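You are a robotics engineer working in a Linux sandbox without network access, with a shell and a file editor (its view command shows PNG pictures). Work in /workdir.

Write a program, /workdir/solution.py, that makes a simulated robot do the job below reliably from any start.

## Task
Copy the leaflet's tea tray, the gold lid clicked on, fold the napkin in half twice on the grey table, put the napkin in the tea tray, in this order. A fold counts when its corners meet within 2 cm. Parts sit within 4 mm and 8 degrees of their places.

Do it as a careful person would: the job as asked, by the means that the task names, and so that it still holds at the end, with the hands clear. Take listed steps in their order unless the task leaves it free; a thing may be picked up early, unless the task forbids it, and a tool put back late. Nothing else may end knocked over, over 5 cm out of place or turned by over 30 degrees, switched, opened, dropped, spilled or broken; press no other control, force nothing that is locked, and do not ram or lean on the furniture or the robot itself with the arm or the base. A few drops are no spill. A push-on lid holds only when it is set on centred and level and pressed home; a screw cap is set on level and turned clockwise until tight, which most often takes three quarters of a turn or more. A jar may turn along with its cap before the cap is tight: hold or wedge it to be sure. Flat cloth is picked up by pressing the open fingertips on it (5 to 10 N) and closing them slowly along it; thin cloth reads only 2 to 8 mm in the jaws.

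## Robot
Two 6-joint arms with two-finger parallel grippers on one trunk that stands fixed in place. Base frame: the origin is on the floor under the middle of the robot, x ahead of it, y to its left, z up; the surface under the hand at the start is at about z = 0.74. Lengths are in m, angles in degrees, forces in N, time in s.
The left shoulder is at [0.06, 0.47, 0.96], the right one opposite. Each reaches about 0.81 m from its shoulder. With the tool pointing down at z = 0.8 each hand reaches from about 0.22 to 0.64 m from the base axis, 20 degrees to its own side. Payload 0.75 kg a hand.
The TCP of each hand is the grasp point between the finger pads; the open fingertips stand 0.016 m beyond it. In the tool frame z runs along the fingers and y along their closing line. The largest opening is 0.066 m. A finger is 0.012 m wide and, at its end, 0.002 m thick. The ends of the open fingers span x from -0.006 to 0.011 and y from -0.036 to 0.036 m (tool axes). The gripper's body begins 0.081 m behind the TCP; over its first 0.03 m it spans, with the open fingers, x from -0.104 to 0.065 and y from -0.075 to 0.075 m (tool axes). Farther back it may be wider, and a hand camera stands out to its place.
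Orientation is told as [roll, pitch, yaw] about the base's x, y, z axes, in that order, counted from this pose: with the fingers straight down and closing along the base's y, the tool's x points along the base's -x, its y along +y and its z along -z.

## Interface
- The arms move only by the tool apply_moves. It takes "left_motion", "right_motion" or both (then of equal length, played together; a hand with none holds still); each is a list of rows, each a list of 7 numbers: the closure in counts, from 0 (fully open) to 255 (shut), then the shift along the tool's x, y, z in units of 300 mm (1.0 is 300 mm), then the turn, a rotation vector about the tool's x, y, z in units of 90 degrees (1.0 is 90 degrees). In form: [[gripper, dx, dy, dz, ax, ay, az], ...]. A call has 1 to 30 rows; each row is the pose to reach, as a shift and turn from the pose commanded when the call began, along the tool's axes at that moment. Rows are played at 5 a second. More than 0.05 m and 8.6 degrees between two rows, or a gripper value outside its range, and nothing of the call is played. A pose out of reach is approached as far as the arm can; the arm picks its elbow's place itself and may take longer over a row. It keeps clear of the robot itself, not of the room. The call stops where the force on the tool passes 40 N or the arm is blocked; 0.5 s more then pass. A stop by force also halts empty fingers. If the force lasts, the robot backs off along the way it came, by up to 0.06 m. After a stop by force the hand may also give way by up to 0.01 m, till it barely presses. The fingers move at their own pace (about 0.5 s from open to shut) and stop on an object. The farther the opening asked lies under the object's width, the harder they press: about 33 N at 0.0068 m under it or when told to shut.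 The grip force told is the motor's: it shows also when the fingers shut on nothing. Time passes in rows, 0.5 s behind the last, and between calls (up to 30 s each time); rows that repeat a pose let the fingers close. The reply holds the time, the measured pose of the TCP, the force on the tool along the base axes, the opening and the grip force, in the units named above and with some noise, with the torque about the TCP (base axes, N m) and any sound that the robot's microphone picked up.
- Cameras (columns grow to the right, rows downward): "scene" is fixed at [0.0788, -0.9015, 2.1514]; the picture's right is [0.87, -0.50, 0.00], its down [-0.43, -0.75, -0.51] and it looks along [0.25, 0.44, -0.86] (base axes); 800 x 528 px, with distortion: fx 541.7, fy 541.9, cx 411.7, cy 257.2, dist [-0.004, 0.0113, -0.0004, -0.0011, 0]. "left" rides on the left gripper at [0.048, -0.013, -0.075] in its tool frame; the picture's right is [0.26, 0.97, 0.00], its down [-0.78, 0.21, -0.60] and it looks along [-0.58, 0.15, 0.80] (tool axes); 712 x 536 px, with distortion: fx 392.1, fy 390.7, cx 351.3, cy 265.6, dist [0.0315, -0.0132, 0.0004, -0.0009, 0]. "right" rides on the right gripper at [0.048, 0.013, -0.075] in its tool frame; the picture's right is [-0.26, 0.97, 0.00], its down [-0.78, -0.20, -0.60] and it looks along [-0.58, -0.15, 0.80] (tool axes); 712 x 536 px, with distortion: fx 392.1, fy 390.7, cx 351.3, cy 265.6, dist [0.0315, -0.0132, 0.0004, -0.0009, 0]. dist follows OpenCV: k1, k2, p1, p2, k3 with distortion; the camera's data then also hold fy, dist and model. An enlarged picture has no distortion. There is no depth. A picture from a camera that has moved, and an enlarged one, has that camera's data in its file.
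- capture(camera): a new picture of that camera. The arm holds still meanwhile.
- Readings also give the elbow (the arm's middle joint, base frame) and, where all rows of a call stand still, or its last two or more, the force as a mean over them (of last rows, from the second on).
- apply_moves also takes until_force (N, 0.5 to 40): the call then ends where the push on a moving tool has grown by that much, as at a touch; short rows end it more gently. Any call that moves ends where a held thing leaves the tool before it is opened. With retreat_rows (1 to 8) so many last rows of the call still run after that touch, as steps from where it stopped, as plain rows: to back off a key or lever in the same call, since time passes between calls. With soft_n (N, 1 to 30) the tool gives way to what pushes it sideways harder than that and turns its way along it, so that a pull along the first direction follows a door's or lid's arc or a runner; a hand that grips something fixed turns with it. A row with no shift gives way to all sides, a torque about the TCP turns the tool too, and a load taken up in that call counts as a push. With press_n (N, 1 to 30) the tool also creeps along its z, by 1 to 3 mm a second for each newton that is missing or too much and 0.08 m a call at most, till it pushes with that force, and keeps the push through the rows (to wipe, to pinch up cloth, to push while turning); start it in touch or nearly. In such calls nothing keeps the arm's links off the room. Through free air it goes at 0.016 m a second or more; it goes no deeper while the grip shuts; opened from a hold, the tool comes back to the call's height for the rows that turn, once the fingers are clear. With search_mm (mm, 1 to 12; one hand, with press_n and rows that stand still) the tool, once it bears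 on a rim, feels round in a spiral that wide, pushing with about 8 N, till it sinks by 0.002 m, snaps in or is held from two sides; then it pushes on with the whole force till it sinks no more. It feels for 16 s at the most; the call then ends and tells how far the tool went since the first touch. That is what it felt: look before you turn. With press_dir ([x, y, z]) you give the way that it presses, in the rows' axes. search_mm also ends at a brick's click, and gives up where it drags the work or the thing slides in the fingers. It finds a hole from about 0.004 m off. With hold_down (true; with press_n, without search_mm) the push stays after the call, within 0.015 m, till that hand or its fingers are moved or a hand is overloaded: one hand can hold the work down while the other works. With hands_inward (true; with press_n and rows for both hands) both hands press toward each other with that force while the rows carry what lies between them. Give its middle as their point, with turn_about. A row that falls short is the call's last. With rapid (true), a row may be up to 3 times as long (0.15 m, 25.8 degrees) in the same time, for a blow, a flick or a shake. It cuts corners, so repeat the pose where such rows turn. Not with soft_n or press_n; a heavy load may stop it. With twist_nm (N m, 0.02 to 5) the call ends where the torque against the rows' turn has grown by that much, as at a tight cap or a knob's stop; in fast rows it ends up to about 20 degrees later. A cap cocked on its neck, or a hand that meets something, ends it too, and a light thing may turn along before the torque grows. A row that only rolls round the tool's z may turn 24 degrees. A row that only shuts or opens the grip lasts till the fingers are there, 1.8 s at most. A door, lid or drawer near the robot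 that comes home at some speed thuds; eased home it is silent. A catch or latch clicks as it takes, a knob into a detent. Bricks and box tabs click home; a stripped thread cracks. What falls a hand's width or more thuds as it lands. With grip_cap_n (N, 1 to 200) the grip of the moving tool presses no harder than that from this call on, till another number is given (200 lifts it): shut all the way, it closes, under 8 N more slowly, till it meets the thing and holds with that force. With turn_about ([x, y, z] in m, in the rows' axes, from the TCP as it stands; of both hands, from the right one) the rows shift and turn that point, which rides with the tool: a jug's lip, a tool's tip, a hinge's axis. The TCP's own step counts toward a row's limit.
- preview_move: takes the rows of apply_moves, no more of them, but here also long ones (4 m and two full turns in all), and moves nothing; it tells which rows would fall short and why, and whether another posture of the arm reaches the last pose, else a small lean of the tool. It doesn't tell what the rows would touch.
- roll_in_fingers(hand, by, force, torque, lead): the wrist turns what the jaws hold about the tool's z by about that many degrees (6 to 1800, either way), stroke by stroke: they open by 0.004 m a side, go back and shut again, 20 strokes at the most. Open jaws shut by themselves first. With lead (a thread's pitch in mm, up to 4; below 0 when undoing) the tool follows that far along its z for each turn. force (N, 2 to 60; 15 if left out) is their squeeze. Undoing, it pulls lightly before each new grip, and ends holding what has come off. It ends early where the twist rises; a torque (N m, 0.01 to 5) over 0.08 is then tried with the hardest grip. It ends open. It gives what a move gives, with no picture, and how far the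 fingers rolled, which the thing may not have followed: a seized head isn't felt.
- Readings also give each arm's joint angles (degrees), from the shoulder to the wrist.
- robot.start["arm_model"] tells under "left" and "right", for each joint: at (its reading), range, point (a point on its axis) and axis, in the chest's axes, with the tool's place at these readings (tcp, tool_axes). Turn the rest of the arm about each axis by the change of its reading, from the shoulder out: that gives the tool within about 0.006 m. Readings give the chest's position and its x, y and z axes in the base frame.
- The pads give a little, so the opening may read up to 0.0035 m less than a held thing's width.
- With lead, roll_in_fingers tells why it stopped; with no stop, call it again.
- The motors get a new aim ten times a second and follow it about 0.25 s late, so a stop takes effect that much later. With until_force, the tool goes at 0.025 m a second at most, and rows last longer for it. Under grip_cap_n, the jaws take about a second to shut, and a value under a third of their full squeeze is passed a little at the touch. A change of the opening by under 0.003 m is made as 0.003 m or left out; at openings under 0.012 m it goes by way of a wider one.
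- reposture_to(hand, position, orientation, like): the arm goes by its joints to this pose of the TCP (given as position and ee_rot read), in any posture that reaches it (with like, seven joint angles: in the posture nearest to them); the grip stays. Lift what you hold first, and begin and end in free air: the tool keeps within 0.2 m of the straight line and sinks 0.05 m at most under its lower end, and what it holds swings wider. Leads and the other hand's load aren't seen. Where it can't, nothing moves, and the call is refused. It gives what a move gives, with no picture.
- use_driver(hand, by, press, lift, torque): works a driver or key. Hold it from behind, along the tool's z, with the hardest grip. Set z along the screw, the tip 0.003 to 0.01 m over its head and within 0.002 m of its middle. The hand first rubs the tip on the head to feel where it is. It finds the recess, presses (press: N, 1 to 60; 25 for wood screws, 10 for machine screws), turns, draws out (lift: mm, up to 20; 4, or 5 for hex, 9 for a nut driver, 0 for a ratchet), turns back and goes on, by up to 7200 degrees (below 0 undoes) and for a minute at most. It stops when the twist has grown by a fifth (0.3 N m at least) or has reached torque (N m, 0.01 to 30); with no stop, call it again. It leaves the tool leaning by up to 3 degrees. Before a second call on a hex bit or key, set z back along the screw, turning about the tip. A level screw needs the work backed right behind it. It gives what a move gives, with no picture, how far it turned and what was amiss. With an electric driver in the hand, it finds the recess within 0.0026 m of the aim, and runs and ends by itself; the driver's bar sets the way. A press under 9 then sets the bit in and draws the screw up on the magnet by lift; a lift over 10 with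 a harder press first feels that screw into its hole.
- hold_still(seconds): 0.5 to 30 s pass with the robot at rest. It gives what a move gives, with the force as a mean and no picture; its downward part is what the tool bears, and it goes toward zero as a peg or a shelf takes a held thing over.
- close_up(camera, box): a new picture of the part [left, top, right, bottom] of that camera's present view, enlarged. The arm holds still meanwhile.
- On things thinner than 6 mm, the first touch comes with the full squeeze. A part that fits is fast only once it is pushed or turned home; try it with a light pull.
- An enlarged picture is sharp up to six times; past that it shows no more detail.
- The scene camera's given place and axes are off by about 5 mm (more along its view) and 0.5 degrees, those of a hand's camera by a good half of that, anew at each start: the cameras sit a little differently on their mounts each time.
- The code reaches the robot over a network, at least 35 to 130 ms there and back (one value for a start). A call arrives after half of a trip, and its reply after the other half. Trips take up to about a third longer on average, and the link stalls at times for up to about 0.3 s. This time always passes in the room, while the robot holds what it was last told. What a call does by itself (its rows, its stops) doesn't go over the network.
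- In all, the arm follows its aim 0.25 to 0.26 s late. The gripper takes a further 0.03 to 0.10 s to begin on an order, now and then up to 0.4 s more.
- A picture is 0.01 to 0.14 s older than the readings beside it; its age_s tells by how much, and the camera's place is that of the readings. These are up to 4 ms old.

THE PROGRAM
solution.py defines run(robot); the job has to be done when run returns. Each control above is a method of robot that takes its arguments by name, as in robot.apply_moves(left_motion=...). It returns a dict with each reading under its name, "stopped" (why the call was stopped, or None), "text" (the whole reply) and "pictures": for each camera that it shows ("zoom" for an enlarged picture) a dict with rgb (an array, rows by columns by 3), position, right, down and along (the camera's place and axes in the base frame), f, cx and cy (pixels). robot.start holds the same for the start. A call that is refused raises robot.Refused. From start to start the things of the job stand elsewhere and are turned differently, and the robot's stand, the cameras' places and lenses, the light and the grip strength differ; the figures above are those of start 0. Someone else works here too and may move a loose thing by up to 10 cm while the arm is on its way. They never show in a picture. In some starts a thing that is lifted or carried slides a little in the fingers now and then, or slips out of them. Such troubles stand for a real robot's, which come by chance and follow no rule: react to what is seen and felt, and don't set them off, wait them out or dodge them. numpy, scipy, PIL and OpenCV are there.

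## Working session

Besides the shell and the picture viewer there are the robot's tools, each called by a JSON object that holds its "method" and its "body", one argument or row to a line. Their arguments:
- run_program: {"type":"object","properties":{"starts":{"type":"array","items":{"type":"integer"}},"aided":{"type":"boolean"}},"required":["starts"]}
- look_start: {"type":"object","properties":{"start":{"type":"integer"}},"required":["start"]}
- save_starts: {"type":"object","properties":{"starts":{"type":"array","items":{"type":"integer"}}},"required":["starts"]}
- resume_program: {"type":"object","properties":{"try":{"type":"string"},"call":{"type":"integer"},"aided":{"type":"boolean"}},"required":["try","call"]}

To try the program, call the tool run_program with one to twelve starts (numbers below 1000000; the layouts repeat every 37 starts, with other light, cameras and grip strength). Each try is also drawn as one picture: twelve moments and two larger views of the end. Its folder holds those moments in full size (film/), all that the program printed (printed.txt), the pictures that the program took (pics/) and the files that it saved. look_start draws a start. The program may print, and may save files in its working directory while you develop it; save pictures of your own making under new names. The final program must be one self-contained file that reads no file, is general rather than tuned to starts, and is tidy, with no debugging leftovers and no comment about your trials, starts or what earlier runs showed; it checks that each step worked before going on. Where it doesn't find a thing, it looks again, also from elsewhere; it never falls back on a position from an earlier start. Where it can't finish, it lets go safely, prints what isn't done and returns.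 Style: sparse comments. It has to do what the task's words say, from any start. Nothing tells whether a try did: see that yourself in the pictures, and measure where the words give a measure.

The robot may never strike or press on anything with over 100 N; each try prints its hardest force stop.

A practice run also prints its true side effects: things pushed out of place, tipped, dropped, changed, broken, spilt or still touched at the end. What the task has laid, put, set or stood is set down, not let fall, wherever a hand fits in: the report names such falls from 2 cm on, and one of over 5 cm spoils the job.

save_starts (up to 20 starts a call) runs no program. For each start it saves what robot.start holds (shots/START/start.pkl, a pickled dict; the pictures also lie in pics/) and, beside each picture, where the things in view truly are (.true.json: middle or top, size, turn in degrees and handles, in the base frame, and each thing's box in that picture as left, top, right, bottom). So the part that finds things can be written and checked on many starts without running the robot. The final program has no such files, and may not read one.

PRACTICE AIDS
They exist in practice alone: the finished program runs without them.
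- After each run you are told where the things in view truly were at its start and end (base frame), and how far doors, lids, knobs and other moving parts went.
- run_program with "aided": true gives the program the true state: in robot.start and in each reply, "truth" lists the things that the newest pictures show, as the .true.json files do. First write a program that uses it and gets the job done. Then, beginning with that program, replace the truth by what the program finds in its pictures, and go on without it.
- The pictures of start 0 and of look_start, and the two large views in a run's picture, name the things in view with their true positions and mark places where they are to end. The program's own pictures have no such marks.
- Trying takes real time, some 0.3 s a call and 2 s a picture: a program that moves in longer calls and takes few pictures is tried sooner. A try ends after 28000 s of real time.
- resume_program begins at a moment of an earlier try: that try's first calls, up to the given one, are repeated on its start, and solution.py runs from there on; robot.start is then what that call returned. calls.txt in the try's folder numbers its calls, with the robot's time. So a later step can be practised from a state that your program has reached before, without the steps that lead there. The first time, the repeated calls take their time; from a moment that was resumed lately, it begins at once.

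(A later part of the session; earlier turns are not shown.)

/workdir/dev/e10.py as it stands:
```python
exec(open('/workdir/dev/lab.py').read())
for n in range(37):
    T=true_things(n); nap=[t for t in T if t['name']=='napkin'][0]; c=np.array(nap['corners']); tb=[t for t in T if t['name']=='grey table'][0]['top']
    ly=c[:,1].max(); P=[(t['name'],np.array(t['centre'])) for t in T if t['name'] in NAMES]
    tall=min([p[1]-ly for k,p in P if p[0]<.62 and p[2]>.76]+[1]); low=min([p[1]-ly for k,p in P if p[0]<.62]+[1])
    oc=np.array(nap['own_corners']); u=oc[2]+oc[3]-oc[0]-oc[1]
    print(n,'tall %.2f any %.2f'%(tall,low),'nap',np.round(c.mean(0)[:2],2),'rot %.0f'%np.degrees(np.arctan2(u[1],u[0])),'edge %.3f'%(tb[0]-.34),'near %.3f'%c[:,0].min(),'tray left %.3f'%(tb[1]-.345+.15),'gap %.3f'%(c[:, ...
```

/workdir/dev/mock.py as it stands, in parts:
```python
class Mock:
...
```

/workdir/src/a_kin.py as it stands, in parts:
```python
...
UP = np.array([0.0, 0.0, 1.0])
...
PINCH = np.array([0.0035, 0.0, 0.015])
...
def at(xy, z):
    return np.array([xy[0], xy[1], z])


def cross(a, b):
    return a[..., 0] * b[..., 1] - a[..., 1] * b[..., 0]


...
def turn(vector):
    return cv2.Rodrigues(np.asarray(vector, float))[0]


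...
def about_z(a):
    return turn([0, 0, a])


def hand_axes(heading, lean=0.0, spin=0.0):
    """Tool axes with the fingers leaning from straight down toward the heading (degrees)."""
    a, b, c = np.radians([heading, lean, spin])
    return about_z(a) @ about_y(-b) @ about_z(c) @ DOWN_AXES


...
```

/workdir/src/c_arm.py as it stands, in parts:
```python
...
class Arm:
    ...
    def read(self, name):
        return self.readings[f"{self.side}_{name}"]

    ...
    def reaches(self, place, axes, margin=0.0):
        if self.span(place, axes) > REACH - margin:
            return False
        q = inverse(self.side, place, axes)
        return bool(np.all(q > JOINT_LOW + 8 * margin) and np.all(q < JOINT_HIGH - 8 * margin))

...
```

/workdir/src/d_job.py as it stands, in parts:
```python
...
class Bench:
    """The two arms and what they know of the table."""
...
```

```bash
cd /workdir && cat src/d_job.py
```

```text
PARTS_AREA = (0.2, 0.0), (0.84, 0.66)


def clearance(points, things):
    """The least distance from points to the things, taken as cylinders."""
    least = 1.0
    for thing in things:
        offsets = points - thing.place
        z = offsets @ thing.axis
        out = np.sqrt(np.maximum((offsets ** 2).sum(-1) - z ** 2, 0)) - thing.kind.radius
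        up = np.maximum(z - thing.kind.height, -z)
        least = min(least, np.where((out > 0) & (up > 0), np.hypot(out, up), np.maximum(out, up)).min())
    return least


class Held:
    """A part in the fingers, with its pose in the tool frame."""

    def __init__(self, kind, local):
        self.kind, self.local = kind, local

    def seen_from(self, tool):
        fit = Fit(*compose(tool, self.local))
        fit.kind = self.kind
        return fit

    def tool_for(self, place, axis, axes):
        """The tool's pose, as near the given axes as can be, that stands the part on a place."""
        axes = swing(axes @ self.local[1][:, 2], axis) @ axes
        return place - axes @ self.local[0], axes


class Bench:
    """The two arms and what they know of the table."""

    def __init__(self, robot):
        readings = dict(robot.start)
        self.left, self.right = self.arms = [Arm(robot, readings, side) for side in ("left", "right")]
        self.tray = Thing(None)
        self.loose, self.placed, self.landmarks = [], [], [self.tray]

    def calibrate(self):
        calibrate(self.arms, self.landmarks)

    def doubt(self, arm):
        """How far the tilt of the arm's camera may be off."""
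        count = sum(1 if thing.kind else 3 for thing in self.landmarks for look in thing.looks if look[0] is arm)
        return 0.05 if count < 8 else 0.02

    def obstacles(self, but=None):
        return [thing for thing in self.loose + self.placed if thing is not but]

    def route(self, arm, goal, margin=0.014):
        """The lowest way to a pose, up, across and down, that keeps the hand and its load off everything."""
        start, points = arm.pose(), hand_points(FULL_OPENING if arm.held is None else arm.read("opening"))
        if arm.held:
            points = np.vstack([points, arm.held.local[0] + body_points(arm.held.kind) @ arm.held.local[1].T])
        across = np.cross(unit(at(goal[0] - start[0], 0)), UP)
        middle = turn(turn_vector(goal[1] @ start[1].T) / 2) @ start[1]
        for lift in np.arange(0, 0.2, 0.015):
            for aside in (0, 0.05, -0.05, 0.1, -0.1):
                lows = [TABLE_Z + TRAY_HEIGHT * (p[1] < -0.1) + 0.012 - (points @ axes.T)[:, 2].min() + lift for p, axes in (start, goal)]
                ends = [(at(p, max(p[2], *lows)), axes) for p, axes in (start, goal)]
                stops = [ends[0]] + [((ends[0][0] + ends[1][0]) / 2 + aside * across, middle)] * bool(aside) + [ends[1]]
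                poses = arm.line(stops[1:], 0.02, stops[0])
                if all(arm.reaches(*pose) and pose[0][0] > 0.23 for pose in poses):
                    if clearance(np.vstack([p + points @ axes.T for p, axes in poses[1:-1] or poses]), self.obstacles()) > margin:
                        return stops[int(norm(ends[0][0] - start[0]) < 0.002):] + [goal] * bool(norm(ends[1][0] - goal[0]) > 1e-6)
        return None

    def travel(self, arm, goal):
        stops = self.route(arm, goal) or self.route(arm, goal, 0.002)
        if stops is None:
            stops = [(at(arm.pose()[0], max(arm.pose()[0][2], 0.95)), arm.pose()[1]), self.rest_pose(arm, 0.97),
                     (at(goal[0], max(goal[0][2], 0.95)), goal[1]), goal]
        reply = arm.move(*stops)
        self.check_hold(arm)
        if reply["stopped"]:
            raise Trouble(f"the {arm.side} arm was stopped on its way: {reply['stopped']}")

    def check_hold(self, arm):
        if arm.held and arm.read("opening") < arm.held.kind.width * 0.6 - 0.004:
            name, arm.held = arm.held.kind.name, None
            raise Trouble(f"the {name} slipped out")

    @staticmethod
    def rest_pose(arm, z=0.95):
        return np.array([0.42, 0.33 * arm.outward, z]), hand_axes(-20 * arm.outward)

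    def park(self, arm):
        if arm.pose()[0][1] * arm.outward < 0.25:
            self.travel(arm, self.rest_pose(arm))

    @staticmethod
    def view_pose(arm, point, distance, swivel=0):
        """A pose from which the point shows clear of the fingers, from as straight above as the arm can."""
        ray = unit(np.array([0.002, 0, 0.06]) - arm.camera[0])
        for lean in range(-18, 50, 4):
            axes = hand_axes(arm.bearing(point) + swivel, lean)
            place = point - axes @ (arm.camera[0] + distance * ray)
            if arm.reaches(place, axes, 0.01) and place[0] > 0.24:
                return place, axes
        return None

    def notice(self, view, low, high):
        """Enters the loose parts that a picture shows within an area."""
        doubt = self.doubt(view.arm)
        wanted = list(PARTS)
        for thing in self.placed + [view.arm.held] * bool(view.arm.held):
            wanted.remove(thing.kind)
        seen = []
        for fit in view.find_parts(dict.fromkeys(wanted), low, high, doubt, self.placed):
            if any(norm((fit.place - thing.place)[:2]) < 0.035 for thing in self.placed):
                continue
            same = [thing for thing in self.loose if thing.kind is fit.kind and thing not in seen]
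            same.sort(key=lambda thing: norm((thing.place - fit.place)[:2]))
            known = same and any(look[0] is view.arm for look in same[0].looks)
            if same and norm((same[0].place - fit.place)[:2]) < (0.004 + 1.6 * doubt * norm(fit.place - view.eye) + 0.015 * (not known)):
                thing = same[0]
            else:
                if same and len(same) + sum(thing.kind is fit.kind for thing in seen) >= wanted.count(fit.kind):
                    self.loose.remove(same[0])
                thing = Thing(fit.kind)
                self.loose.append(thing)
                self.landmarks.append(thing)
            thing.seen(view, fit)
            seen.append(thing)
        self.calibrate()
        return seen

    def search(self, arm, low, high, found, distance=0.36):
        """Looks over an area, from the pose that shows most that is unseen, till found() or all is seen."""
        cells = np.array([(x, y, TABLE_Z + 0.02) for x in np.arange(low[0], high[0], 0.025) for y in np.arange(low[1], high[1], 0.025)])
        need = np.ones(len(cells))
        poses = [self.view_pose(arm, cell, distance, swivel) for cell in cells[::11] for swivel in (-35, 0, 35)]
        poses = [pose for pose in poses if pose]
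        view = arm.look() if not hasattr(arm, "view") else arm.view
        arm.view = view
        room = cv2.distanceTransform(view.clear.astype(np.uint8), cv2.DIST_L2, 3)
        shown = []
        for pose in poses:
            eye, axes = compose(pose, arm.camera)
            local = (cells - eye) @ axes
            spots = np.clip(local[:, :2] / np.maximum(local[:, 2:], 0.01) * view.f + view.centre, 0, np.array(room.shape[::-1]) - 1).astype(int)
            steep = unit(eye - cells)[:, 2]
            shown.append((room[spots[:, 1], spots[:, 0]] > 0.03 * view.f / norm(local)) * np.clip(3 * steep - 1.6, 0, 0.9))
        for _ in range(10):
            if found() or not poses:
                break
            gains = np.array(shown) @ need
            best = int(np.argmax(gains))
            if gains[best] < 4:
                break
            need *= 1 - shown.pop(best)
            self.travel(arm, poses.pop(best))
            self.notice(arm.look(), low, high)
        return found()

    def find_tray(self):
        arm = self.right
        for point in ((0.45, -0.38), (0.5, -0.28), (0.5, -0.5), (0.38, -0.2), (0.58, -0.4)):
            self.travel(arm, self.view_pose(arm, at(point, TABLE_Z), 0.38))
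            view = arm.look()
            fit = view.find_tray(self.doubt(arm))
            if fit and fit.share > 0.6 and fit.count > 200:
                self.tray.seen(view, fit)
                self.calibrate()
                break
        else:
            raise Trouble("the tray was not found")
        for offset, distance, swivel in (((0.08, -0.06), 0.22, -30), ((0.08, 0.09), 0.2, 25)):
            pose = self.view_pose(arm, self.tray.place + self.tray.axes @ at(offset, TRAY_HEIGHT), distance, swivel)
            if pose:
                self.travel(arm, pose)
                self.see_tray(arm.look(), 2)

    def see_tray(self, view, slack=1.0):
        things = self.obstacles() + ([view.arm.held.seen_from(view.tool)] if view.arm.held else [])
        mark = self.tray.axes.T @ (view.tool[0] - self.tray.place) * [1, 1, 0]

        def edges(place, axes, eye):
            return tray_edges(place - axes @ mark, axes, eye)

        spread = np.array([0.003, 0.003, 0.002, 0.008, 0.008, 0.01]) * slack
        fit = view.fit(edges, self.tray.place + self.tray.axes @ mark, self.tray.axes, spread, things, TRAY_TINT)
        fit.place = fit.place - fit.axes @ mark
        if fit.share < 0.45 or fit.count < 30:
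            return None
        if fit.count > 100:
            self.tray.seen(view, fit)
            self.calibrate()
        return fit

    @staticmethod
    def grasp_pose(kind, place, heading, lean):
        axes = hand_axes(heading, lean)
        return place + max(kind.grasp, 0.003 + 0.006 * abs(np.sin(np.radians(lean)))) * UP - axes @ PINCH, axes

    def grasp_costs(self, arm, kind, place, lean, opening, things):
        """For each heading at which the hand can hold the part at that place: (cost, heading)."""
        points, costs = hand_points(opening), []
        for swivel in range(-120, 121, 10):
            tool, axes = self.grasp_pose(kind, place, arm.bearing(place) + swivel, lean)
            if arm.reaches(tool, axes, 0.008) and arm.reaches(tool + 0.04 * UP, axes, 0.004):
                hand = tool + points @ axes.T
                room = clearance(np.vstack([hand, hand + 0.025 * UP, hand - 0.03 * axes[:, 2]]), things)
                if room > 0.001 and hand[points[:, 2] < 0, 2].min() > TABLE_Z + 0.008:
                    tight = max(0.016 - room, 0) / 0.003
                    straight = max(0.45 - inverse(arm.side, tool, axes)[4], 0) / 0.1
                    stretch = max(arm.span(tool, axes) - 0.57, 0) / 0.015
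                    costs.append((tight ** 2 + straight ** 2 + stretch ** 2 + (swivel / 60) ** 2, arm.bearing(place) + swivel))
        return costs

    def plan(self, arm, thing, goals):
        """The lean and headings with which the arm takes the part and sets it on one of the goals (place, cost)."""
        kind, things, best = thing.kind, self.obstacles(thing), None
        for lean in (0, 5, 10, 15, 20, 25, 30, 35, 40, 45, 50):
            if best and best[0] < (lean / 14) ** 2:
                break
            takes = self.grasp_costs(arm, kind, thing.place, lean, min(kind.width + 0.02, FULL_OPENING), things)
            for place, cost in goals if takes else ():
                near = [other for other in things if norm((other.place - place)[:2]) > 0.01]
                for put, heading in self.grasp_costs(arm, kind, place, lean, kind.width + 0.006, near):
                    total = (lean / 14) ** 2 + min(takes)[0] + cost + put
                    if best is None or total < best[0]:
                        best = total, lean, min(takes)[1], place, heading
        return best and best[1:]

    def spots(self, arm, thing):
        """Free places between the arms where a part can wait for the other hand, with their costs."""
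        other, spots = self.arms[arm is self.left], []
        for x in (0.36, 0.39, 0.42, 0.46):
            for y in (-0.06, -0.03, 0.0, 0.03):
                place = np.array([x, y, TABLE_Z])
                room = clearance(place[None] + 0.005 * UP, self.obstacles(thing))
                inside = self.napkin_depth(place)
                if room > 0.07 and abs(inside) > 0.035:
                    stretch = max(norm((place - other.shoulder)[:2]) - 0.55, 0) / 0.025
                    spots.append((place + 0.0015 * (inside > 0) * UP, stretch ** 2 + max(0.13 - room, 0) * 30))
        return spots

    def napkin_depth(self, place):
        corners = self.napkin
        return min(cross(unit(b - a), place[:2] - a) for a, b in zip(corners, np.roll(corners, -1, 0)))

    def see_held(self, view, slack=1.0):
        held = view.arm.held
        guess = held.seen_from(view.tool)
        fit = view.fit_part(held.kind, guess.place, guess.axis, np.array([0.002, 0.002, 0.002, 0.04, 0.04, 0]) * slack)
        if fit.share < 0.5 and slack < 2:
            return self.see_held(view, 3)
        if fit.share > 0.4:
            held.local = relative(view.tool, (fit.place, fit.axes))
        LOG(f"   held {held.kind.name} share {fit.share:.2f} n {fit.count} at {np.round(held.local[0] * 1000, 1)} tilt {np.round(np.degrees(fit.axis[:2]), 1)}")
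        return fit.share > 0.4

    def take(self, arm, thing, goals):
        """Picks the part up, and returns the goal and the hand's axes for setting it down."""
        kind = thing.kind
        arm.open_to(FULL_OPENING)
        for _ in range(4):
            plan = self.plan(arm, thing, goals)
            if not plan:
                raise Trouble(f"the {arm.side} hand cannot get at the {kind.name}")
            lean, heading, goal, goal_heading = plan
            tool, axes = self.grasp_pose(kind, thing.place, heading, lean)
            back = max(kind.height - kind.grasp + 0.022, 0.04)
            above = back * UP - 0.03 * at(axes[:, 2], 0) - 0.012 * axes[:, 0]
            self.travel(arm, arm.drawn_in(tool + above, axes))
            arm.resync()
            view = arm.look()
            expected = thing.place
            seen = self.notice(view, expected[:2] - 0.13, expected[:2] + 0.13)
            same = [other for other in seen if other.kind is kind and (other is thing or thing not in self.loose)]
            if not same:
                self.loose = [other for other in self.loose if other is not thing]
                raise Trouble(f"the {kind.name} is not where it was")
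            thing = same[0]
            LOG(f"  take {kind.name} {arm.side} lean {lean} heading {heading:.0f} off {np.round((thing.last_seen()[0] - expected) * 1000, 1)}")
            if norm((thing.place - expected)[:2]) < 0.012:
                break
        else:
            raise Trouble(f"the {kind.name} does not stay put")
        place = thing.last_seen()[0]
        tool, axes = self.grasp_pose(kind, place, heading, lean)
        arm.open_to(kind.width + 0.02)
        over = tool + (kind.height - kind.grasp + 0.005) * UP
        arm.move((over, axes), step=0.015)
        arm.settle(over, axes, 0.0015, 2)
        arm.move((tool, axes), step=0.012)
        arm.settle(tool, axes, 0.0012, 2)
        LOG(f"   miss {np.round(axes.T @ (arm.pose()[0] - tool) * 1000, 1)}")
        local = relative(arm.pose(), (place, np.eye(3)))
        arm.set_opening(0)
        self.loose.remove(thing)
        LOG(f"   opening {arm.read('opening')} force {arm.read('finger_force')}")
        if abs(arm.read("opening") + 0.0015 - kind.width) > 0.005:
            arm.set_opening(kind.width + 0.02)
            arm.move((tool + above, axes), step=0.015)
            raise Trouble(f"the grasp missed the {kind.name}")
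        arm.held = Held(kind, (local[0] - [0, (local[0] + local[1][:, 2] * kind.grasp)[1], 0], local[1]))
        arm.move((tool + 0.015 * UP, axes), step=0.01)
        self.check_hold(arm)
        return goal, hand_axes(goal_heading, lean)

    def let_go(self, arm, extra):
        """Opens a little, and lifts the hand clear of the part."""
        kind, (place, axes) = arm.held.kind, arm.pose()
        arm.relax()
        arm.set_opening(kind.width + extra)
        arm.held = None
        arm.move((place + (kind.height - kind.grasp + 0.008) * UP, axes), step=0.012)
        arm.open_to(FULL_OPENING)
        arm.move((place + max(kind.height - kind.grasp + 0.03, 0.045) * UP - 0.03 * at(axes[:, 2], 0) - 0.012 * axes[:, 0], axes))
        arm.resync()

    def set_down(self, arm, place, axes):
        held = arm.held
        tool, axes = held.tool_for(place, UP, axes)
        self.travel(arm, (tool + 0.016 * UP, axes))
        self.see_held(arm.look())
        tool, axes = held.tool_for(place, UP, axes)
        arm.move((tool + 0.006 * UP, axes), (tool - 0.005 * UP, axes), step=0.004)
        self.check_hold(arm)
        LOG(f"   set down {np.round((arm.pose()[0] - tool) * 1000, 1)} F {arm.read('wrist_force')}")
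        thing = Thing(held.kind)
        thing.place = at(held.seen_from(arm.pose()).place, TABLE_Z)
        self.let_go(arm, 0.014)
        self.loose.append(thing)
        self.landmarks.append(thing)
        self.notice(arm.look(), place[:2] - 0.05, place[:2] + 0.05)

    def seat(self, arm, seat, drop, axes):
        """Sets the held part into its seat, given in the tray's frame, which it enters by drop."""
        held, tray = arm.held, (self.tray.place, self.tray.axes)
        tool, axes = held.tool_for(tray[0] + tray[1] @ seat, UP, axes)
        self.travel(arm, (tool + (drop + 0.014) * UP, axes))
        for gap in (0.005, 0.003, 0.003):
            view = arm.look()
            self.see_held(view)
            fit = self.see_tray(view)
            LOG(f"   tray {fit and (round(fit.share, 2), fit.count, np.round((fit.place + fit.axes @ seat - tray[0] - tray[1] @ seat) * 1000, 1))}")
            if fit:
                local = relative(view.tool, (fit.place, fit.axes))
                tray = compose(arm.pose(), local)
            tool, axes = held.tool_for(tray[0] + tray[1] @ seat, UP, axes)
            miss = held.seen_from(arm.pose()).place - tray[0] - tray[1] @ seat
            LOG(f"   over seat {np.round(miss * 1000, 1)}")
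            if gap < 0.005 and norm(miss[:2]) < 0.001:
                break
            arm.settle(tool + (drop + gap) * UP, axes, 0.0006)
            self.check_hold(arm)
        arm.move((tool - 0.004 * UP, axes), step=0.003)
        self.check_hold(arm)
        LOG(f"   seated {np.round((arm.pose()[0] - tool) * 1000, 1)} F {arm.read('wrist_force')}")
        if arm.pose()[0][2] - tool[2] > drop / 2:
            reply = arm.feel([[arm.grip] + [0] * 6] * 3, press_n=10, search_mm=4, press_dir=(axes.T @ -UP).tolist())
            LOG(f"   searched {np.round((arm.pose()[0] - tool) * 1000, 1)} {reply['stopped']} | {reply['text'][-300:]}")
        if held.kind is GOLD_LID:
            reply = arm.feel([[arm.grip] + [0] * 6] * 10, press_n=26, press_dir=(axes.T @ -UP).tolist())
            LOG(f"   pressed {np.round((arm.pose()[0] - tool) * 1000, 1)} {reply['stopped']} | {reply['text'][-300:]}")
        self.let_go(arm, 0.008)
        thing = Thing(held.kind, TABLE_Z + seat[2])
        thing.place = self.tray.place + self.tray.axes @ seat
        self.placed.append(thing)
        view = arm.look()
        fit = view.fit_part(held.kind, tray[0] + tray[1] @ seat, UP, [0.002, 0.002, 0.003, 0.05, 0.05, 0], self.obstacles(thing) if held.kind in (CUP, POT, CADDY) else ())
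        tray = self.see_tray(view)
        if tray:
            top = tray.axes.T @ (fit.place + fit.axes @ thing.mark - tray.place) - thing.mark
            LOG(f"   after share {fit.share:.2f} off {np.round((top - seat) * 1000, 1)} tilt {np.round(np.degrees(tray.axes.T @ fit.axis)[:2], 1)}")
            thing.seat = at(top, seat[2])
        else:
            thing.seat = seat
        return thing

    def install(self, kind, seat, drop):
        for _ in range(6):
            try:
                def found():
                    return [thing for thing in self.loose if thing.kind is kind]
                if not found() and not self.search(self.left, *PARTS_AREA, found):
                    raise Trouble(f"the {kind.name} was not found")
                thing = min(found(), key=lambda thing: thing.place[1])
                goals = [(self.tray.place + self.tray.axes @ seat, 0)]
                if norm((thing.place - self.right.shoulder)[:2]) < 0.64 and self.plan(self.right, thing, goals):
                    self.park(self.left)
                    return self.seat(self.right, seat, drop, self.take(self.right, thing, goals)[1])
                self.park(self.right)
                self.set_down(self.left, *self.take(self.left, thing, self.spots(self.left, thing)))
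            except Trouble as trouble:
                print(trouble)
        raise Trouble(f"the {kind.name} is not in its place")

    def lay_tray(self):
        floor = TRAY_HEIGHT - SOCKET_DEPTH
        cup = self.install(CUP, at(SOCKETS[0], floor), SOCKET_DEPTH)
        self.install(CUP, at(SOCKETS[1], floor), SOCKET_DEPTH)
        self.install(STRAINER, cup.seat + 0.028 * UP, 0.026)
        pot = self.install(POT, at(SOCKETS[2], floor), SOCKET_DEPTH)
        caddy = self.install(CADDY, at(SOCKETS[3], floor), SOCKET_DEPTH)
        self.install(POT_LID, pot.seat + 0.068 * UP, 0.007)
        self.install(GOLD_LID, caddy.seat + 0.056 * UP, 0.011)

    def begin(self, start):
        for arm in self.arms:
            camera, share = View(start["pictures"][arm.side], arm).fit_camera()
            if share > 0.6:
                arm.camera = camera
            arm.view = View(start["pictures"][arm.side], arm)
            arm.resync()
        self.find_tray()
        self.search(self.left, *PARTS_AREA, lambda: len(self.loose) == len(PARTS) and self.doubt(self.left) < 0.03)
```

```bash
cd /workdir && cat dev/rec.py dev/mock.py dev/m1.py dev/m2.py dev/mk.sh dev/pk.py dev/t_tray.py; python dev/e10.py 2>/dev/null | head -45
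```

```text
import pickle, traceback
def LOG(*a): print(*a)
class Recorder:
    def __init__(s,robot):
        s.r=robot; s.start=robot.start; s.Refused=robot.Refused; s.last=dict(robot.start); s.log=[]; s.truth=robot.start.get('truth'); s.n=0; s.bench=None
        s.add('start',{},robot.start)
    def add(s,name,kw,r):
        d=dict(r); d['pictures']={c:dict(p,rgb=cv2.imencode('.png',p['rgb'])[1].tobytes()) for c,p in (r.get('pictures') or {}).items()}
        if s.bench: d['arms']={a.side:(a.bias.copy(),a.camera,a.grey,a.held and (a.held.kind.name,a.held.local)) for a in s.bench.arms}
        d['n']=s.n
        s.log.append((name,kw,d,{k:v for k,v in s.last.items() if k not in('pictures','text','truth','arm_model')}))
    def __getattr__(s,name):
        def f(**kw):
            s.n+=1
            r=getattr(s.r,name)(**kw); s.add(name,kw,r)
            if 'left_position' in r: s.last=r
            if r.get('truth'): s.truth=r['truth']
            if r.get('stopped'): LOG('   call',s.n,'STOPPED',r['stopped'])
            for k in r:
                if 'sound' in k or 'heard' in k: LOG('   call',s.n,k,r[k])
            return r
        return f
    def mark(s,tag,data): s.log.append(('mark',tag,{'data':data},{}))
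    def save(s): pickle.dump(s.log,open('log.pkl','wb'))
def run(robot):
    global LOG
    rec=Recorder(robot); out=open('log.txt','w')
    def LOG(*a): print('[%d %.0f]'%(rec.n,rec.last['time']),*a,file=out,flush=True)
    try: main(rec)
    except Exception: LOG(traceback.format_exc()); print(traceback.format_exc()[-600:])
    finally: rec.save()
class Mock:
    class Refused(Exception): pass
    COL={CUP:((165,205,180),(70,88,78)),POT:((225,225,220),(75,72,68)),CADDY:((170,50,45),(62,51,38)),GOLD_LID:((150,120,45),(180,145,62)),POT_LID:((225,225,222),(232,232,230)),STRAINER:((172,168,170),(120,118,121))}
    def __init__(s,n,hook=None):
        d=pickle.load(open(f'/workdir/shots/{n}/start.pkl','rb')); s.rng=np.random.default_rng(n); s.t=0; s.hook=hook; s.n=0
        s.arm={h:Arm(None,d,h) for h in('left','right')}; s.q={h:a.joints() for h,a in s.arm.items()}; s.cmd={h:forward(h,q+joint_slack(q)[0]) for h,q in s.q.items()}
        s.bias={h:s.rng.normal(size=6)*np.radians([.3,.3,.3,1.5,1.5,1.5]) for h in s.q}; s.op={h:.066 for h in s.q}; s.held={h:None for h in s.q}; s.parts=[]
        for t in true_things(n):
            if t['name'] in NAMES: s.parts.append([NAMES[t['name']],at(t['centre'],.74),np.eye(3)])
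            if t['name']=='napkin': s.nap=np.array(t['corners'])
            if t['name']=='grey table': s.table=np.array(t['top']); s.tray=at(s.table[:2]+[-.145,-.345],.74)
        if len(s.parts)<7: s.parts.append([next(k for k in PARTS if sum(p[0] is k for p in s.parts)<PARTS.count(k)),np.array([.55,.42,.74]),np.eye(3)])
        s.truth=[dict(name='napkin',corners=s.nap.tolist())]
        s.start=dict(s.reply(),pictures={h:s.pic(h) for h in s.q},truth=s.truth)
    def tool(s,h): return forward(h,s.q[h]+s.bias[h])
    def reply(s,stopped=None):
        r=dict(stopped=stopped,text='',time=s.t)
        for h,q in s.q.items():
            p,R=forward(h,q); r.update({h+'_position':p.round(4).tolist(),h+'_ee_rot':Rotation.from_matrix(R@DOWN_AXES).as_euler('xyz',degrees=True).round(1).tolist(),h+'_opening':s.op[h],h+'_finger_force':0,h+'_wrist_force':[0,0,0],h+'_joint angles':[0]*7})
        return r
    def floor(s,P):
        k,p,R=P; z=.74; o=p[:2]-s.tray[:2]
        if np.all(abs(o)<TRAY_HALF):
            z=.746 if (np.all(o>BASIN[0]) and np.all(o<BASIN[1])) or min(norm(SOCKETS[:,:2]-o))<.003 else .758
        for Q in s.parts:
            if Q is not P and norm((Q[1]-p)[:2])<.02 and Q[1][2]<p[2]: z=max(z,Q[1][2]+{STRAINER:.028,POT_LID:.068,GOLD_LID:.056}.get(k,.05))
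        return z-(body_points(k)@R.T)[:,2].min()
    def go(s,h,pose):
        if s.arm[h].span(*pose)>.6065: print('MOCK out of reach',h,s.n)
        a=inverse(h,*pose); sag,band=joint_slack(s.q[h]); s.q[h]=np.clip(s.q[h],a-sag-band,a-sag+band); s.cmd[h]=pose
        if s.held[h]:
            P,loc=s.held[h]; P[1:]=compose(s.tool(h),loc); dz=s.floor(P)-P[1][2]
            if dz>0: p,R=forward(h,s.q[h]); s.q[h]=inverse(h,p+dz*UP,R); P[1:]=compose(s.tool(h),loc)
        t=s.tool(h); pts=t[0]+hand_points(s.op[h])@t[1].T
        if pts[:,2].min()<.733: print('MOCK table hit',h,s.n)
        for P in s.parts:
            if not(s.held[h] and s.held[h][0] is P) and P[0].depth(P[1],P[2][:,2],pts).max()>.0015: print('MOCK hit',P[0].name,h,s.n)
    def drop(s,h):
        P=s.held[h][0]; s.held[h]=None; P[2]=axes_about(P[2][:,2]*(abs(P[2][2,2])>.9)*[0,0,1]+P[2][:,2]*[1,1,0]*(abs(P[2][2,2])<=.9)) if 0 else P[2]; P[1][2]=s.floor(P)
    def grip(s,h,g):
        want=.066*(1-g/255); t=s.tool(h)
        if s.held[h]:
            if want>s.op[h]+.002: s.drop(h); s.op[h]=want
            return
        for w in np.arange(s.op[h],want,-.0005):
            pts=t[0]+np.array([(.003,w/2*sg,z) for sg in(1,-1) for z in np.arange(0,.0151,.001)])@t[1].T
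            for P in s.parts:
                if P[0].depth(P[1],P[2][:,2],pts).max()>0:
                    loc=relative(t,(P[1],P[2])); c=relative(t,(P[1]+P[2][:,2]*P[0].height/2,P[2]))[0][1]; loc[0][1]-=c; s.held[h]=(P,loc); s.op[h]=w-2*abs(c); return
        s.op[h]=want
    def apply_moves(s,**kw):
        s.n+=1; stop=None
        for h in s.q:
            rows=kw.get(h+'_motion')
            if rows is None: continue
            assert 1<=len(rows)<=30; base=s.cmd[h]; last=base
            for r in rows:
                assert len(r)==7 and all(type(x) in(float,int) for x in r),r
                pose=compose(base,(np.array(r[1:4])*.3,turn(np.array(r[4:])*np.pi/2))); d=relative(last,pose); last=pose
                if norm(d[0])>.05 or norm(turn_vector(d[1]))>np.radians(8.6): raise s.Refused('row too far')
                s.go(h,pose); s.grip(h,r[0])
                stop=s.hook and s.hook(s,h)
                if stop: break
            s.t+=len(rows)*.2+.6
        return s.reply(stop)
    def reposture_to(s,hand,position,orientation,like):
        s.go(hand,(np.array(position),Rotation.from_euler('xyz',orientation,degrees=True).as_matrix()@DOWN_AXES)); s.t+=1; return s.reply()
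    def hold_still(s,seconds): s.t+=seconds; return s.reply()
    def pic(s,h):
        t=s.tool(h); eye,A=compose(t,s.arm[h].camera); im=np.zeros((536,712,3),np.uint8); im[:]=(190,170,160)
        def poly(P,c):
            L=(np.array(P)-eye)@A; out=[]
            for a,b in zip(L,np.roll(L,-1,0)):
                if a[2]>.01: out.append(a)
                if (a[2]>.01)!=(b[2]>.01): out.append(a+(b-a)*(.01-a[2])/(b[2]-a[2]))
            if len(out)>2: L=np.array(out); cv2.fillPoly(im,[np.round((L[:,:2]/L[:,2:]*392+[351,265])*16).astype(np.int32)],tuple(map(float,c)),cv2.LINE_AA,4)
        box=lambda c,lo,hi,z:np.c_[box_corners(lo,hi)+c[:2],[z]*4]
        a=np.linspace(0,2*np.pi,40,endpoint=False); C=np.c_[np.cos(a),np.sin(a),0*a]
        poly(box(s.table,(-.34,-.59),(.34,.59),.74),(145,150,150)); poly(s.nap,(225,130,60))
        for z in np.arange(.74,.7581,.003): poly(box(s.tray,-TRAY_HALF,TRAY_HALF,z),(235,200,120))
        poly(box(s.tray,*BASIN,.758),(190,150,80))
        for x,y,r in SOCKETS: poly(s.tray+[x,y,.018]+r*C,(170,130,70))
        L=[]
        for k,p,R in s.parts:
            for z in np.r_[np.arange(0,k.height,.001),k.height]:
                if p[2]+z<.758 and abs(p[1]-s.tray[1])<.15 and p[0]>s.tray[0]+.07: continue
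                c=np.array(s.COL[k][0])*(1 if z>k.height-.0015 or k is POT_LID else .85)
                if k is CADDY and z>.056: c=(170,170,160)
                L.append((-abs((eye-p)@R[:,2]-z)-10*(eye[2]-p[2]),p+(C*k.radius_at(z)+z*UP)@R.T,c))
            if (eye-p)@R[:,2]>k.height and k is not POT_LID: L.append((-abs((eye-p)@R[:,2]-k.height)+1e-4-10*(eye[2]-p[2]),p+(C*(k.rings[1][0] if k is not GOLD_LID else .025)+k.height*UP)@R.T,s.COL[k][1]))
        for _,P,c in sorted(L,key=lambda l:l[0]): poly(P,c)
        F=np.array([[-1.23,-.1,15],[8.55,-.1,15],[8.55,2.27,15],[15.73,17.03,-20],[21,29,-40],[5,45,-60],[-28.2,7.4,-60]])/1000
        for sg in(1,-1): poly(t[0]+((F+[0,s.op[h]/2,0])*[1,sg,1])@t[1].T,(45,45,45))
        return dict(rgb=np.clip(cv2.GaussianBlur(im,(0,0),.7)+s.rng.normal(size=im.shape)*1.5,0,255).astype(np.uint8),f=392.,cx=351.,cy=265.)
    def capture(s,camera):
        s.n+=1; p=s.pic(camera); cv2.imwrite('/tmp/mock/%03d.jpg'%s.n,p['rgb'][:,:,::-1]); return dict(stopped=None,text='',pictures={camera:p})
exec(open('/workdir/dev/lab.py').read()); exec(open('/workdir/dev/mock.py').read()); exec(open('/workdir/dev/util.py').read()); exec(open('/workdir/dev/%s.py'%sys.argv[2]).read())
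m=Mock(int(sys.argv[1])); t0=time.time()
def LOG(*a): print('[%d %.0f]'%(m.n,m.t),*a)
def zoom_at(*a): pass
def nap(*a): pass
try: main(m)
finally: print([(k.name,((p-m.tray)*1000).round(1).tolist()) for k,p,R in m.parts if p[1]<0],time.time()-t0)
# mock with a pinch that always holds, and a napkin that shrinks after each lay
exec(open('/workdir/dev/lab.py').read()); exec(open('/workdir/dev/mock.py').read()); exec(open('/workdir/dev/util.py').read()); exec(open('/workdir/dev/%s.py'%sys.argv[2]).read())
m=Mock(int(sys.argv[1])); t0=time.time()
def LOG(*a): print('[%d %.0f]'%(m.n,m.t),*a)
def zoom_at(*a): pass
def nap(*a): pass
_grip=m.grip
def grip(h,g): _grip(h,g); m.op[h]=max(m.op[h],.002)
m.grip=grip
_z=lay
def lay(robot,arms,end,AX,back,slack,tilt,tag,*k):
    w=.1715 if '1' in tag else .086; O=np.mean(list(end.values()),0)-.015*back
    m.nap=np.c_[box_corners(O+[0,-w],O+[.1715,w]),[.741]*4]; return _z(robot,arms,end,AX,back,slack,tilt,tag,*k)
main(m)
#!/bin/bash
cd /workdir; cat src/[a-e]_*.py dev/rec.py dev/util.py dev/$1.py > solution.py; python -c "import ast;ast.parse(open('solution.py').read())"
import sys,pickle,cv2,numpy as np
# pk.py out cols width crop(x0,y0,x1,y1 or -) run:lo-hi[:cam] ...
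out,cols,w,crop=sys.argv[1],int(sys.argv[2]),int(sys.argv[3]),sys.argv[4]; ims=[]
for spec in sys.argv[5:]:
    p=spec.split(':'); L=pickle.load(open('/workdir/runs/%s/log.pkl'%p[0].replace('_','_start'),'rb'))
    ns=[n for r in p[1].split(',') for n in range(int(r.split('-')[0]),int(r.split('-')[-1])+1)]
    for name,kw,d,l in L:
        if d.get('n') in ns and name in('capture','close_up'):
            for c,pic in d['pictures'].items():
                if len(p)>2 and c[0] not in p[2]: continue
                im=cv2.imdecode(np.frombuffer(pic['rgb'],np.uint8),1)[:,:,::-1]
                if crop!='-' and c!='zoom': x0,y0,x1,y1=map(int,crop.split(',')); im=im[y0:y1,x0:x1]
                h=int(w*.75); s=min(w/im.shape[1],h/im.shape[0]); im=cv2.resize(im,None,fx=s,fy=s,interpolation=cv2.INTER_AREA if s<1 else cv2.INTER_CUBIC)
                t=np.zeros((h,w,3),np.uint8); t[:min(h,im.shape[0]),:min(w,im.shape[1])]=im[:h,:w]; cv2.putText(t,'%s %d %s'%(p[0],d['n'],c[0]),(4,14),0,.45,(255,0,0),1); ims.append(t)
while len(ims)%cols: ims.append(np.zeros_like(ims[0]))
cv2.imwrite(out,np.vstack([np.hstack(ims[i:i+cols]) for i in range(0,len(ims),cols)]),[1,90]); print(len(ims))
def main(robot):
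    b=Bench(robot); robot.bench=b
    c=np.array([t for t in robot.truth if t['name']=='napkin'][0]['corners'])[:,:2]
    b.napkin=c if cross(c[1]-c[0],c[2]-c[1])>0 else c[::-1]
    b.begin(robot.start)
    LOG('bias',np.degrees(b.left.bias).round(1),np.degrees(b.right.bias).round(1),[(t.kind.name,t.place.round(3)[:2].tolist(),len(t.looks)) for t in b.loose])
    b.lay_tray()
0 tall 0.06 any 0.06 nap [ 0.49 -0.12] rot 9 edge 0.245 near 0.287 tray left -0.335 gap 0.022
1 tall 0.09 any 0.09 nap [0.44 0.02] rot -2 edge 0.195 near 0.265 tray left -0.185 gap 0.029
2 tall 0.14 any 0.09 nap [0.53 0.08] rot -1 edge 0.295 near 0.354 tray left -0.135 gap 0.044
3 tall 0.08 any 0.08 nap [ 0.46 -0.02] rot 11 edge 0.245 near 0.261 tray left -0.235 gap 0.017
4 tall 0.08 any 0.07 nap [0.49 0.02] rot 7 edge 0.245 near 0.293 tray left -0.185 gap 0.020
5 tall 0.07 any 0.07 nap [ 0.47 -0.  ] rot 1 edge 0.245 near 0.296 tray left -0.235 gap 0.057
6 tall 0.23 any 0.08 nap [ 0.44 -0.04] rot 2 edge 0.245 near 0.256 tray left -0.235 gap 0.023
7 tall 0.05 any 0.05 nap [0.44 0.  ] rot 2 edge 0.245 near 0.258 tray left -0.235 gap 0.060
8 tall 0.07 any 0.07 nap [ 0.43 -0.03] rot 3 edge 0.245 near 0.251 tray left -0.235 gap 0.028
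9 tall 0.16 any 0.07 nap [0.45 0.07] rot 4 edge 0.245 near 0.260 tray left -0.135 gap 0.026
10 tall 0.05 any 0.05 nap [ 0.47 -0.01] rot 5 edge 0.245 near 0.280 tray left -0.235 gap 0.041
11 tall 0.12 any 0.12 nap [ 0.39 -0.08] rot 0 edge 0.195 near 0.215 tray left -0.285 gap 0.031
12 tall 0.22 any 0.13 nap [0.45 0.09] rot -1 edge 0.245 near 0.283 tray left -0.135 gap 0.051
13 tall 0.10 any 0.10 nap [ 0.47 -0.01] rot -1 edge 0.245 near 0.293 tray left -0.235 gap 0.056
14 tall 0.04 any 0.04 nap [ 0.46 -0.11] rot 6 edge 0.245 near 0.273 tray left -0.335 gap 0.039
15 tall 0.08 any 0.08 nap [ 0.46 -0.12] rot 1 edge 0.245 near 0.282 tray left -0.335 gap 0.043
16 tall 0.08 any 0.05 nap [ 0.49 -0.12] rot -6 edge 0.245 near 0.312 tray left -0.335 gap 0.029
17 tall 0.13 any 0.02 nap [ 0.46 -0.06] rot 15 edge 0.245 near 0.246 tray left -0.285 gap 0.017
18 tall 0.05 any 0.05 nap [ 0.47 -0.01] rot 13 edge 0.245 near 0.261 tray left -0.235 gap 0.020
19 tall 0.09 any 0.09 nap [ 0.5  -0.01] rot 12 edge 0.245 near 0.296 tray left -0.235 gap 0.020
20 tall 0.10 any 0.10 nap [0.43 0.09] rot 2 edge 0.245 near 0.246 tray left -0.135 gap 0.046
21 tall 0.07 any 0.07 nap [0.45 0.04] rot 8 edge 0.245 near 0.249 tray left -0.185 gap 0.028
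22 tall 0.06 any 0.06 nap [ 0.46 -0.01] rot 3 edge 0.245 near 0.279 tray left -0.235 gap 0.041
23 tall 0.20 any 0.11 nap [ 0.45 -0.01] rot 4 edge 0.245 near 0.268 tray left -0.235 gap 0.045
24 tall 0.07 any 0.07 nap [0.45 0.1 ] rot 4 edge 0.245 near 0.266 tray left -0.135 gap 0.050
25 tall 0.18 any 0.10 nap [0.48 0.04] rot -4 edge 0.245 near 0.302 tray left -0.185 gap 0.043
26 tall 0.05 any 0.05 nap [ 0.49 -0.12] rot 7 edge 0.245 near 0.299 tray left -0.335 gap 0.028
27 tall 0.06 any 0.06 nap [ 0.47 -0.06] rot -7 edge 0.245 near 0.282 tray left -0.285 gap 0.030
28 tall 0.09 any 0.07 nap [ 0.47 -0.06] rot 7 edge 0.195 near 0.272 tray left -0.285 gap 0.034
29 tall 0.06 any 0.06 nap [0.48 0.02] rot -0 edge 0.245 near 0.303 tray left -0.235 gap 0.083
30 tall 0.07 any 0.07 nap [0.45 0.  ] rot 5 edge 0.245 near 0.262 tray left -0.235 gap 0.049
31 tall 0.11 any 0.05 nap [ 0.45 -0.07] rot -5 edge 0.245 near 0.271 tray left -0.285 gap 0.032
32 tall 0.03 any 0.03 nap [0.4  0.03] rot 11 edge 0.195 near 0.197 tray left -0.185 gap 0.019
33 tall 0.07 any 0.04 nap [ 0.48 -0.09] rot -0 edge 0.245 near 0.305 tray left -0.335 gap 0.070
34 tall 0.05 any 0.05 nap [0.38 0.05] rot 2 edge 0.195 near 0.203 tray left -0.185 gap 0.057
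35 tall 0.10 any 0.06 nap [ 0.48 -0.02] rot 7 edge 0.245 near 0.284 tray left -0.235 gap 0.027
36 tall 0.06 any 0.06 nap [ 0.42 -0.05] rot 1 edge 0.195 near 0.243 tray left -0.285 gap 0.062
```

```bash
cd /workdir && cat dev/lab.py && cat > dev/e12.py <<'E'
exec(open('/workdir/dev/lab.py').read()); exec(open('/workdir/dev/mock.py').read())
m=Mock(86); b=Bench(m); R,L=b.right,b.left
def need(a,T,ax,d):
    n=np.cross(UP,at(d,0))
    ok=[t for t in range(-60,61,3) if a.reaches(T-turn(n*np.radians(t))@ax@PINCH,turn(n*np.radians(t))@ax,.004)]
    return (min(ok),max(ok)) if ok else None
half=.06
for edge in(.245,.295):
  for t in (0,20,40,55,70,90):
    w=about_z(np.radians(t))[:2,0]; back=np.array([w[1],-w[0]]); best=None
    for lr,ll in((35,8),(28,0),(20,-8)):
      for x in np.arange(edge+.02+.086*w[0],.45,.015):
        for y in np.arange(-.04,.16,.02):
            E=np.array([x,y]); res=[]
            if (E+.19*back-.086*w)[1]<-.125: continue
            for s,z in((.197,.925),(.067,.81),(0,.754),(-.03,.76)):
                for a,S,lean in((R,1,lr),(L,-1,ll)): res.append(need(a,at(E-S*half*w+s*back,z),hand_axes(t,lean),back))
            if any(r is None for r in res): continue
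            cost=max(max(r[0],-r[1],0) for r in res)+.01*sum(max(r[0],-r[1],0) for r in res)
            if best is None or cost<best[0]: best=round(cost,2),lr,ll,E.round(3).tolist(),res
    print(edge,t,best)
E
python dev/e12.py
```

```text
import pickle,json,glob,time,sys
import numpy as np, cv2
np.set_printoptions(precision=2,suppress=True,linewidth=200)
def LOG(*a): print(*a)
for f in sorted(glob.glob('/workdir/src/[a-e]_*.py')): exec(compile(open(f).read(),f,'exec'))
NAMES={'small tea cup':CUP,'honey pot':POT,'honey pot lid':POT_LID,'tea caddy':CADDY,'caddy lid':GOLD_LID,'tea strainer':STRAINER}
def load(run):
    L=pickle.load(open(run+'/log.pkl','rb'))
    for e in L:
        for p in (e[2].get('pictures') or {}).values():
            if isinstance(p['rgb'],bytes): p['rgb']=cv2.imdecode(np.frombuffer(p['rgb'],np.uint8),1)
    return L
def true_things(s):
    T={}
    for c in ('scene','right','left'):
        for t in json.load(open(f'/workdir/shots/{s%37}/pics/000_{c}.true.json'))['things']:
            T[(t['name'],tuple(t.get('centre',[0])) if 'cup' in t['name'] else 0)]=t
    return list(T.values())
def draw(v,pts,im=None,col=(0,0,255)):
    if im is None: im=np.ascontiguousarray(v.rgb[:,:,::-1].astype(np.uint8))
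    for u in v.project(pts): cv2.circle(im,(int(u[0]*8),int(u[1]*8)),8,col,-1,cv2.LINE_AA,3)
    return im
def sheet(ims,name,cols=3,w=600):
    ims=[cv2.resize(i,(w,int(w*ims[0].shape[0]/ims[0].shape[1])),interpolation=cv2.INTER_AREA) for i in ims]
    while len(ims)%cols: ims.append(ims[0]*0)
    cv2.imwrite(name,np.vstack([np.hstack(ims[i:i+cols]) for i in range(0,len(ims),cols)]),[1,88])
0.245 0 (24.48, 35, 8, [0.351, 0.12], [(-60, 60), (-60, -24), (-18, 60), (-60, 21), (6, 60), (-60, 36), (18, 60), (-60, 45)])
0.245 20 (21.24, 35, 8, [0.346, 0.14], [(-60, 60), (-60, -21), (-33, 60), (-60, 21), (-6, 45), (-60, 39), (3, 48), (-60, 48)])
0.245 40 (18.18, 35, 8, [0.331, 0.14], [(-60, 60), (-51, -18), (-60, 60), (-48, 27), (-30, 60), (-39, 42), (-24, 60), (-36, 51)])
0.245 55 (9.09, 28, 0, [0.314, 0.14], [(-60, 60), (-51, -9), (-60, 60), (-60, 33), (-45, 60), (-60, 48), (-39, 60), (-60, 57)])
0.245 70 (0.0, 35, 8, [0.294, 0.14], [(-60, 51), (-60, 0), (-60, 60), (-60, 45), (-60, 60), (-60, 57), (-60, 60), (-60, 60)])
0.245 90 (0.0, 35, 8, [0.265, 0.04], [(-60, 24), (-60, 0), (-60, 60), (-60, 48), (-60, 60), (-60, 57), (-60, 60), (-60, 60)])
0.295 0 (30.75, 35, 8, [0.401, 0.14], [(-60, 60), (-60, -27), (-9, 60), (-60, 15), (18, 60), (-60, 33), (30, 60), (-60, 39)])
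0.295 20 (30.36, 35, 8, [0.396, 0.14], [(-60, 60), (-60, -30), (-30, 60), (-60, 12), (-3, 60), (-60, 30), (6, 60), (-60, 39)])
0.295 40 (27.27, 35, 8, [0.381, 0.14], [(-60, 60), (-54, -27), (-57, 60), (-33, 15), (-27, 60), (-24, 33), (-21, 60), (-21, 42)])
0.295 55 (18.18, 20, -8, [0.364, 0.14], [(-60, 24), (-54, -18), (-54, 60), (-60, 24), (-30, 57), (-51, 39), (-24, 60), (-48, 48)])
0.295 70 (9.09, 28, 0, [0.344, 0.14], [(-60, 0), (-60, -9), (-60, 51), (-60, 36), (-60, 51), (-60, 48), (-60, 57), (-60, 57)])
0.295 90 (6.06, 28, 0, [0.315, 0.04], [(-60, 0), (-60, -6), (-60, 48), (-60, 42), (-60, 57), (-60, 51), (-60, 60), (-60, 60)])
```

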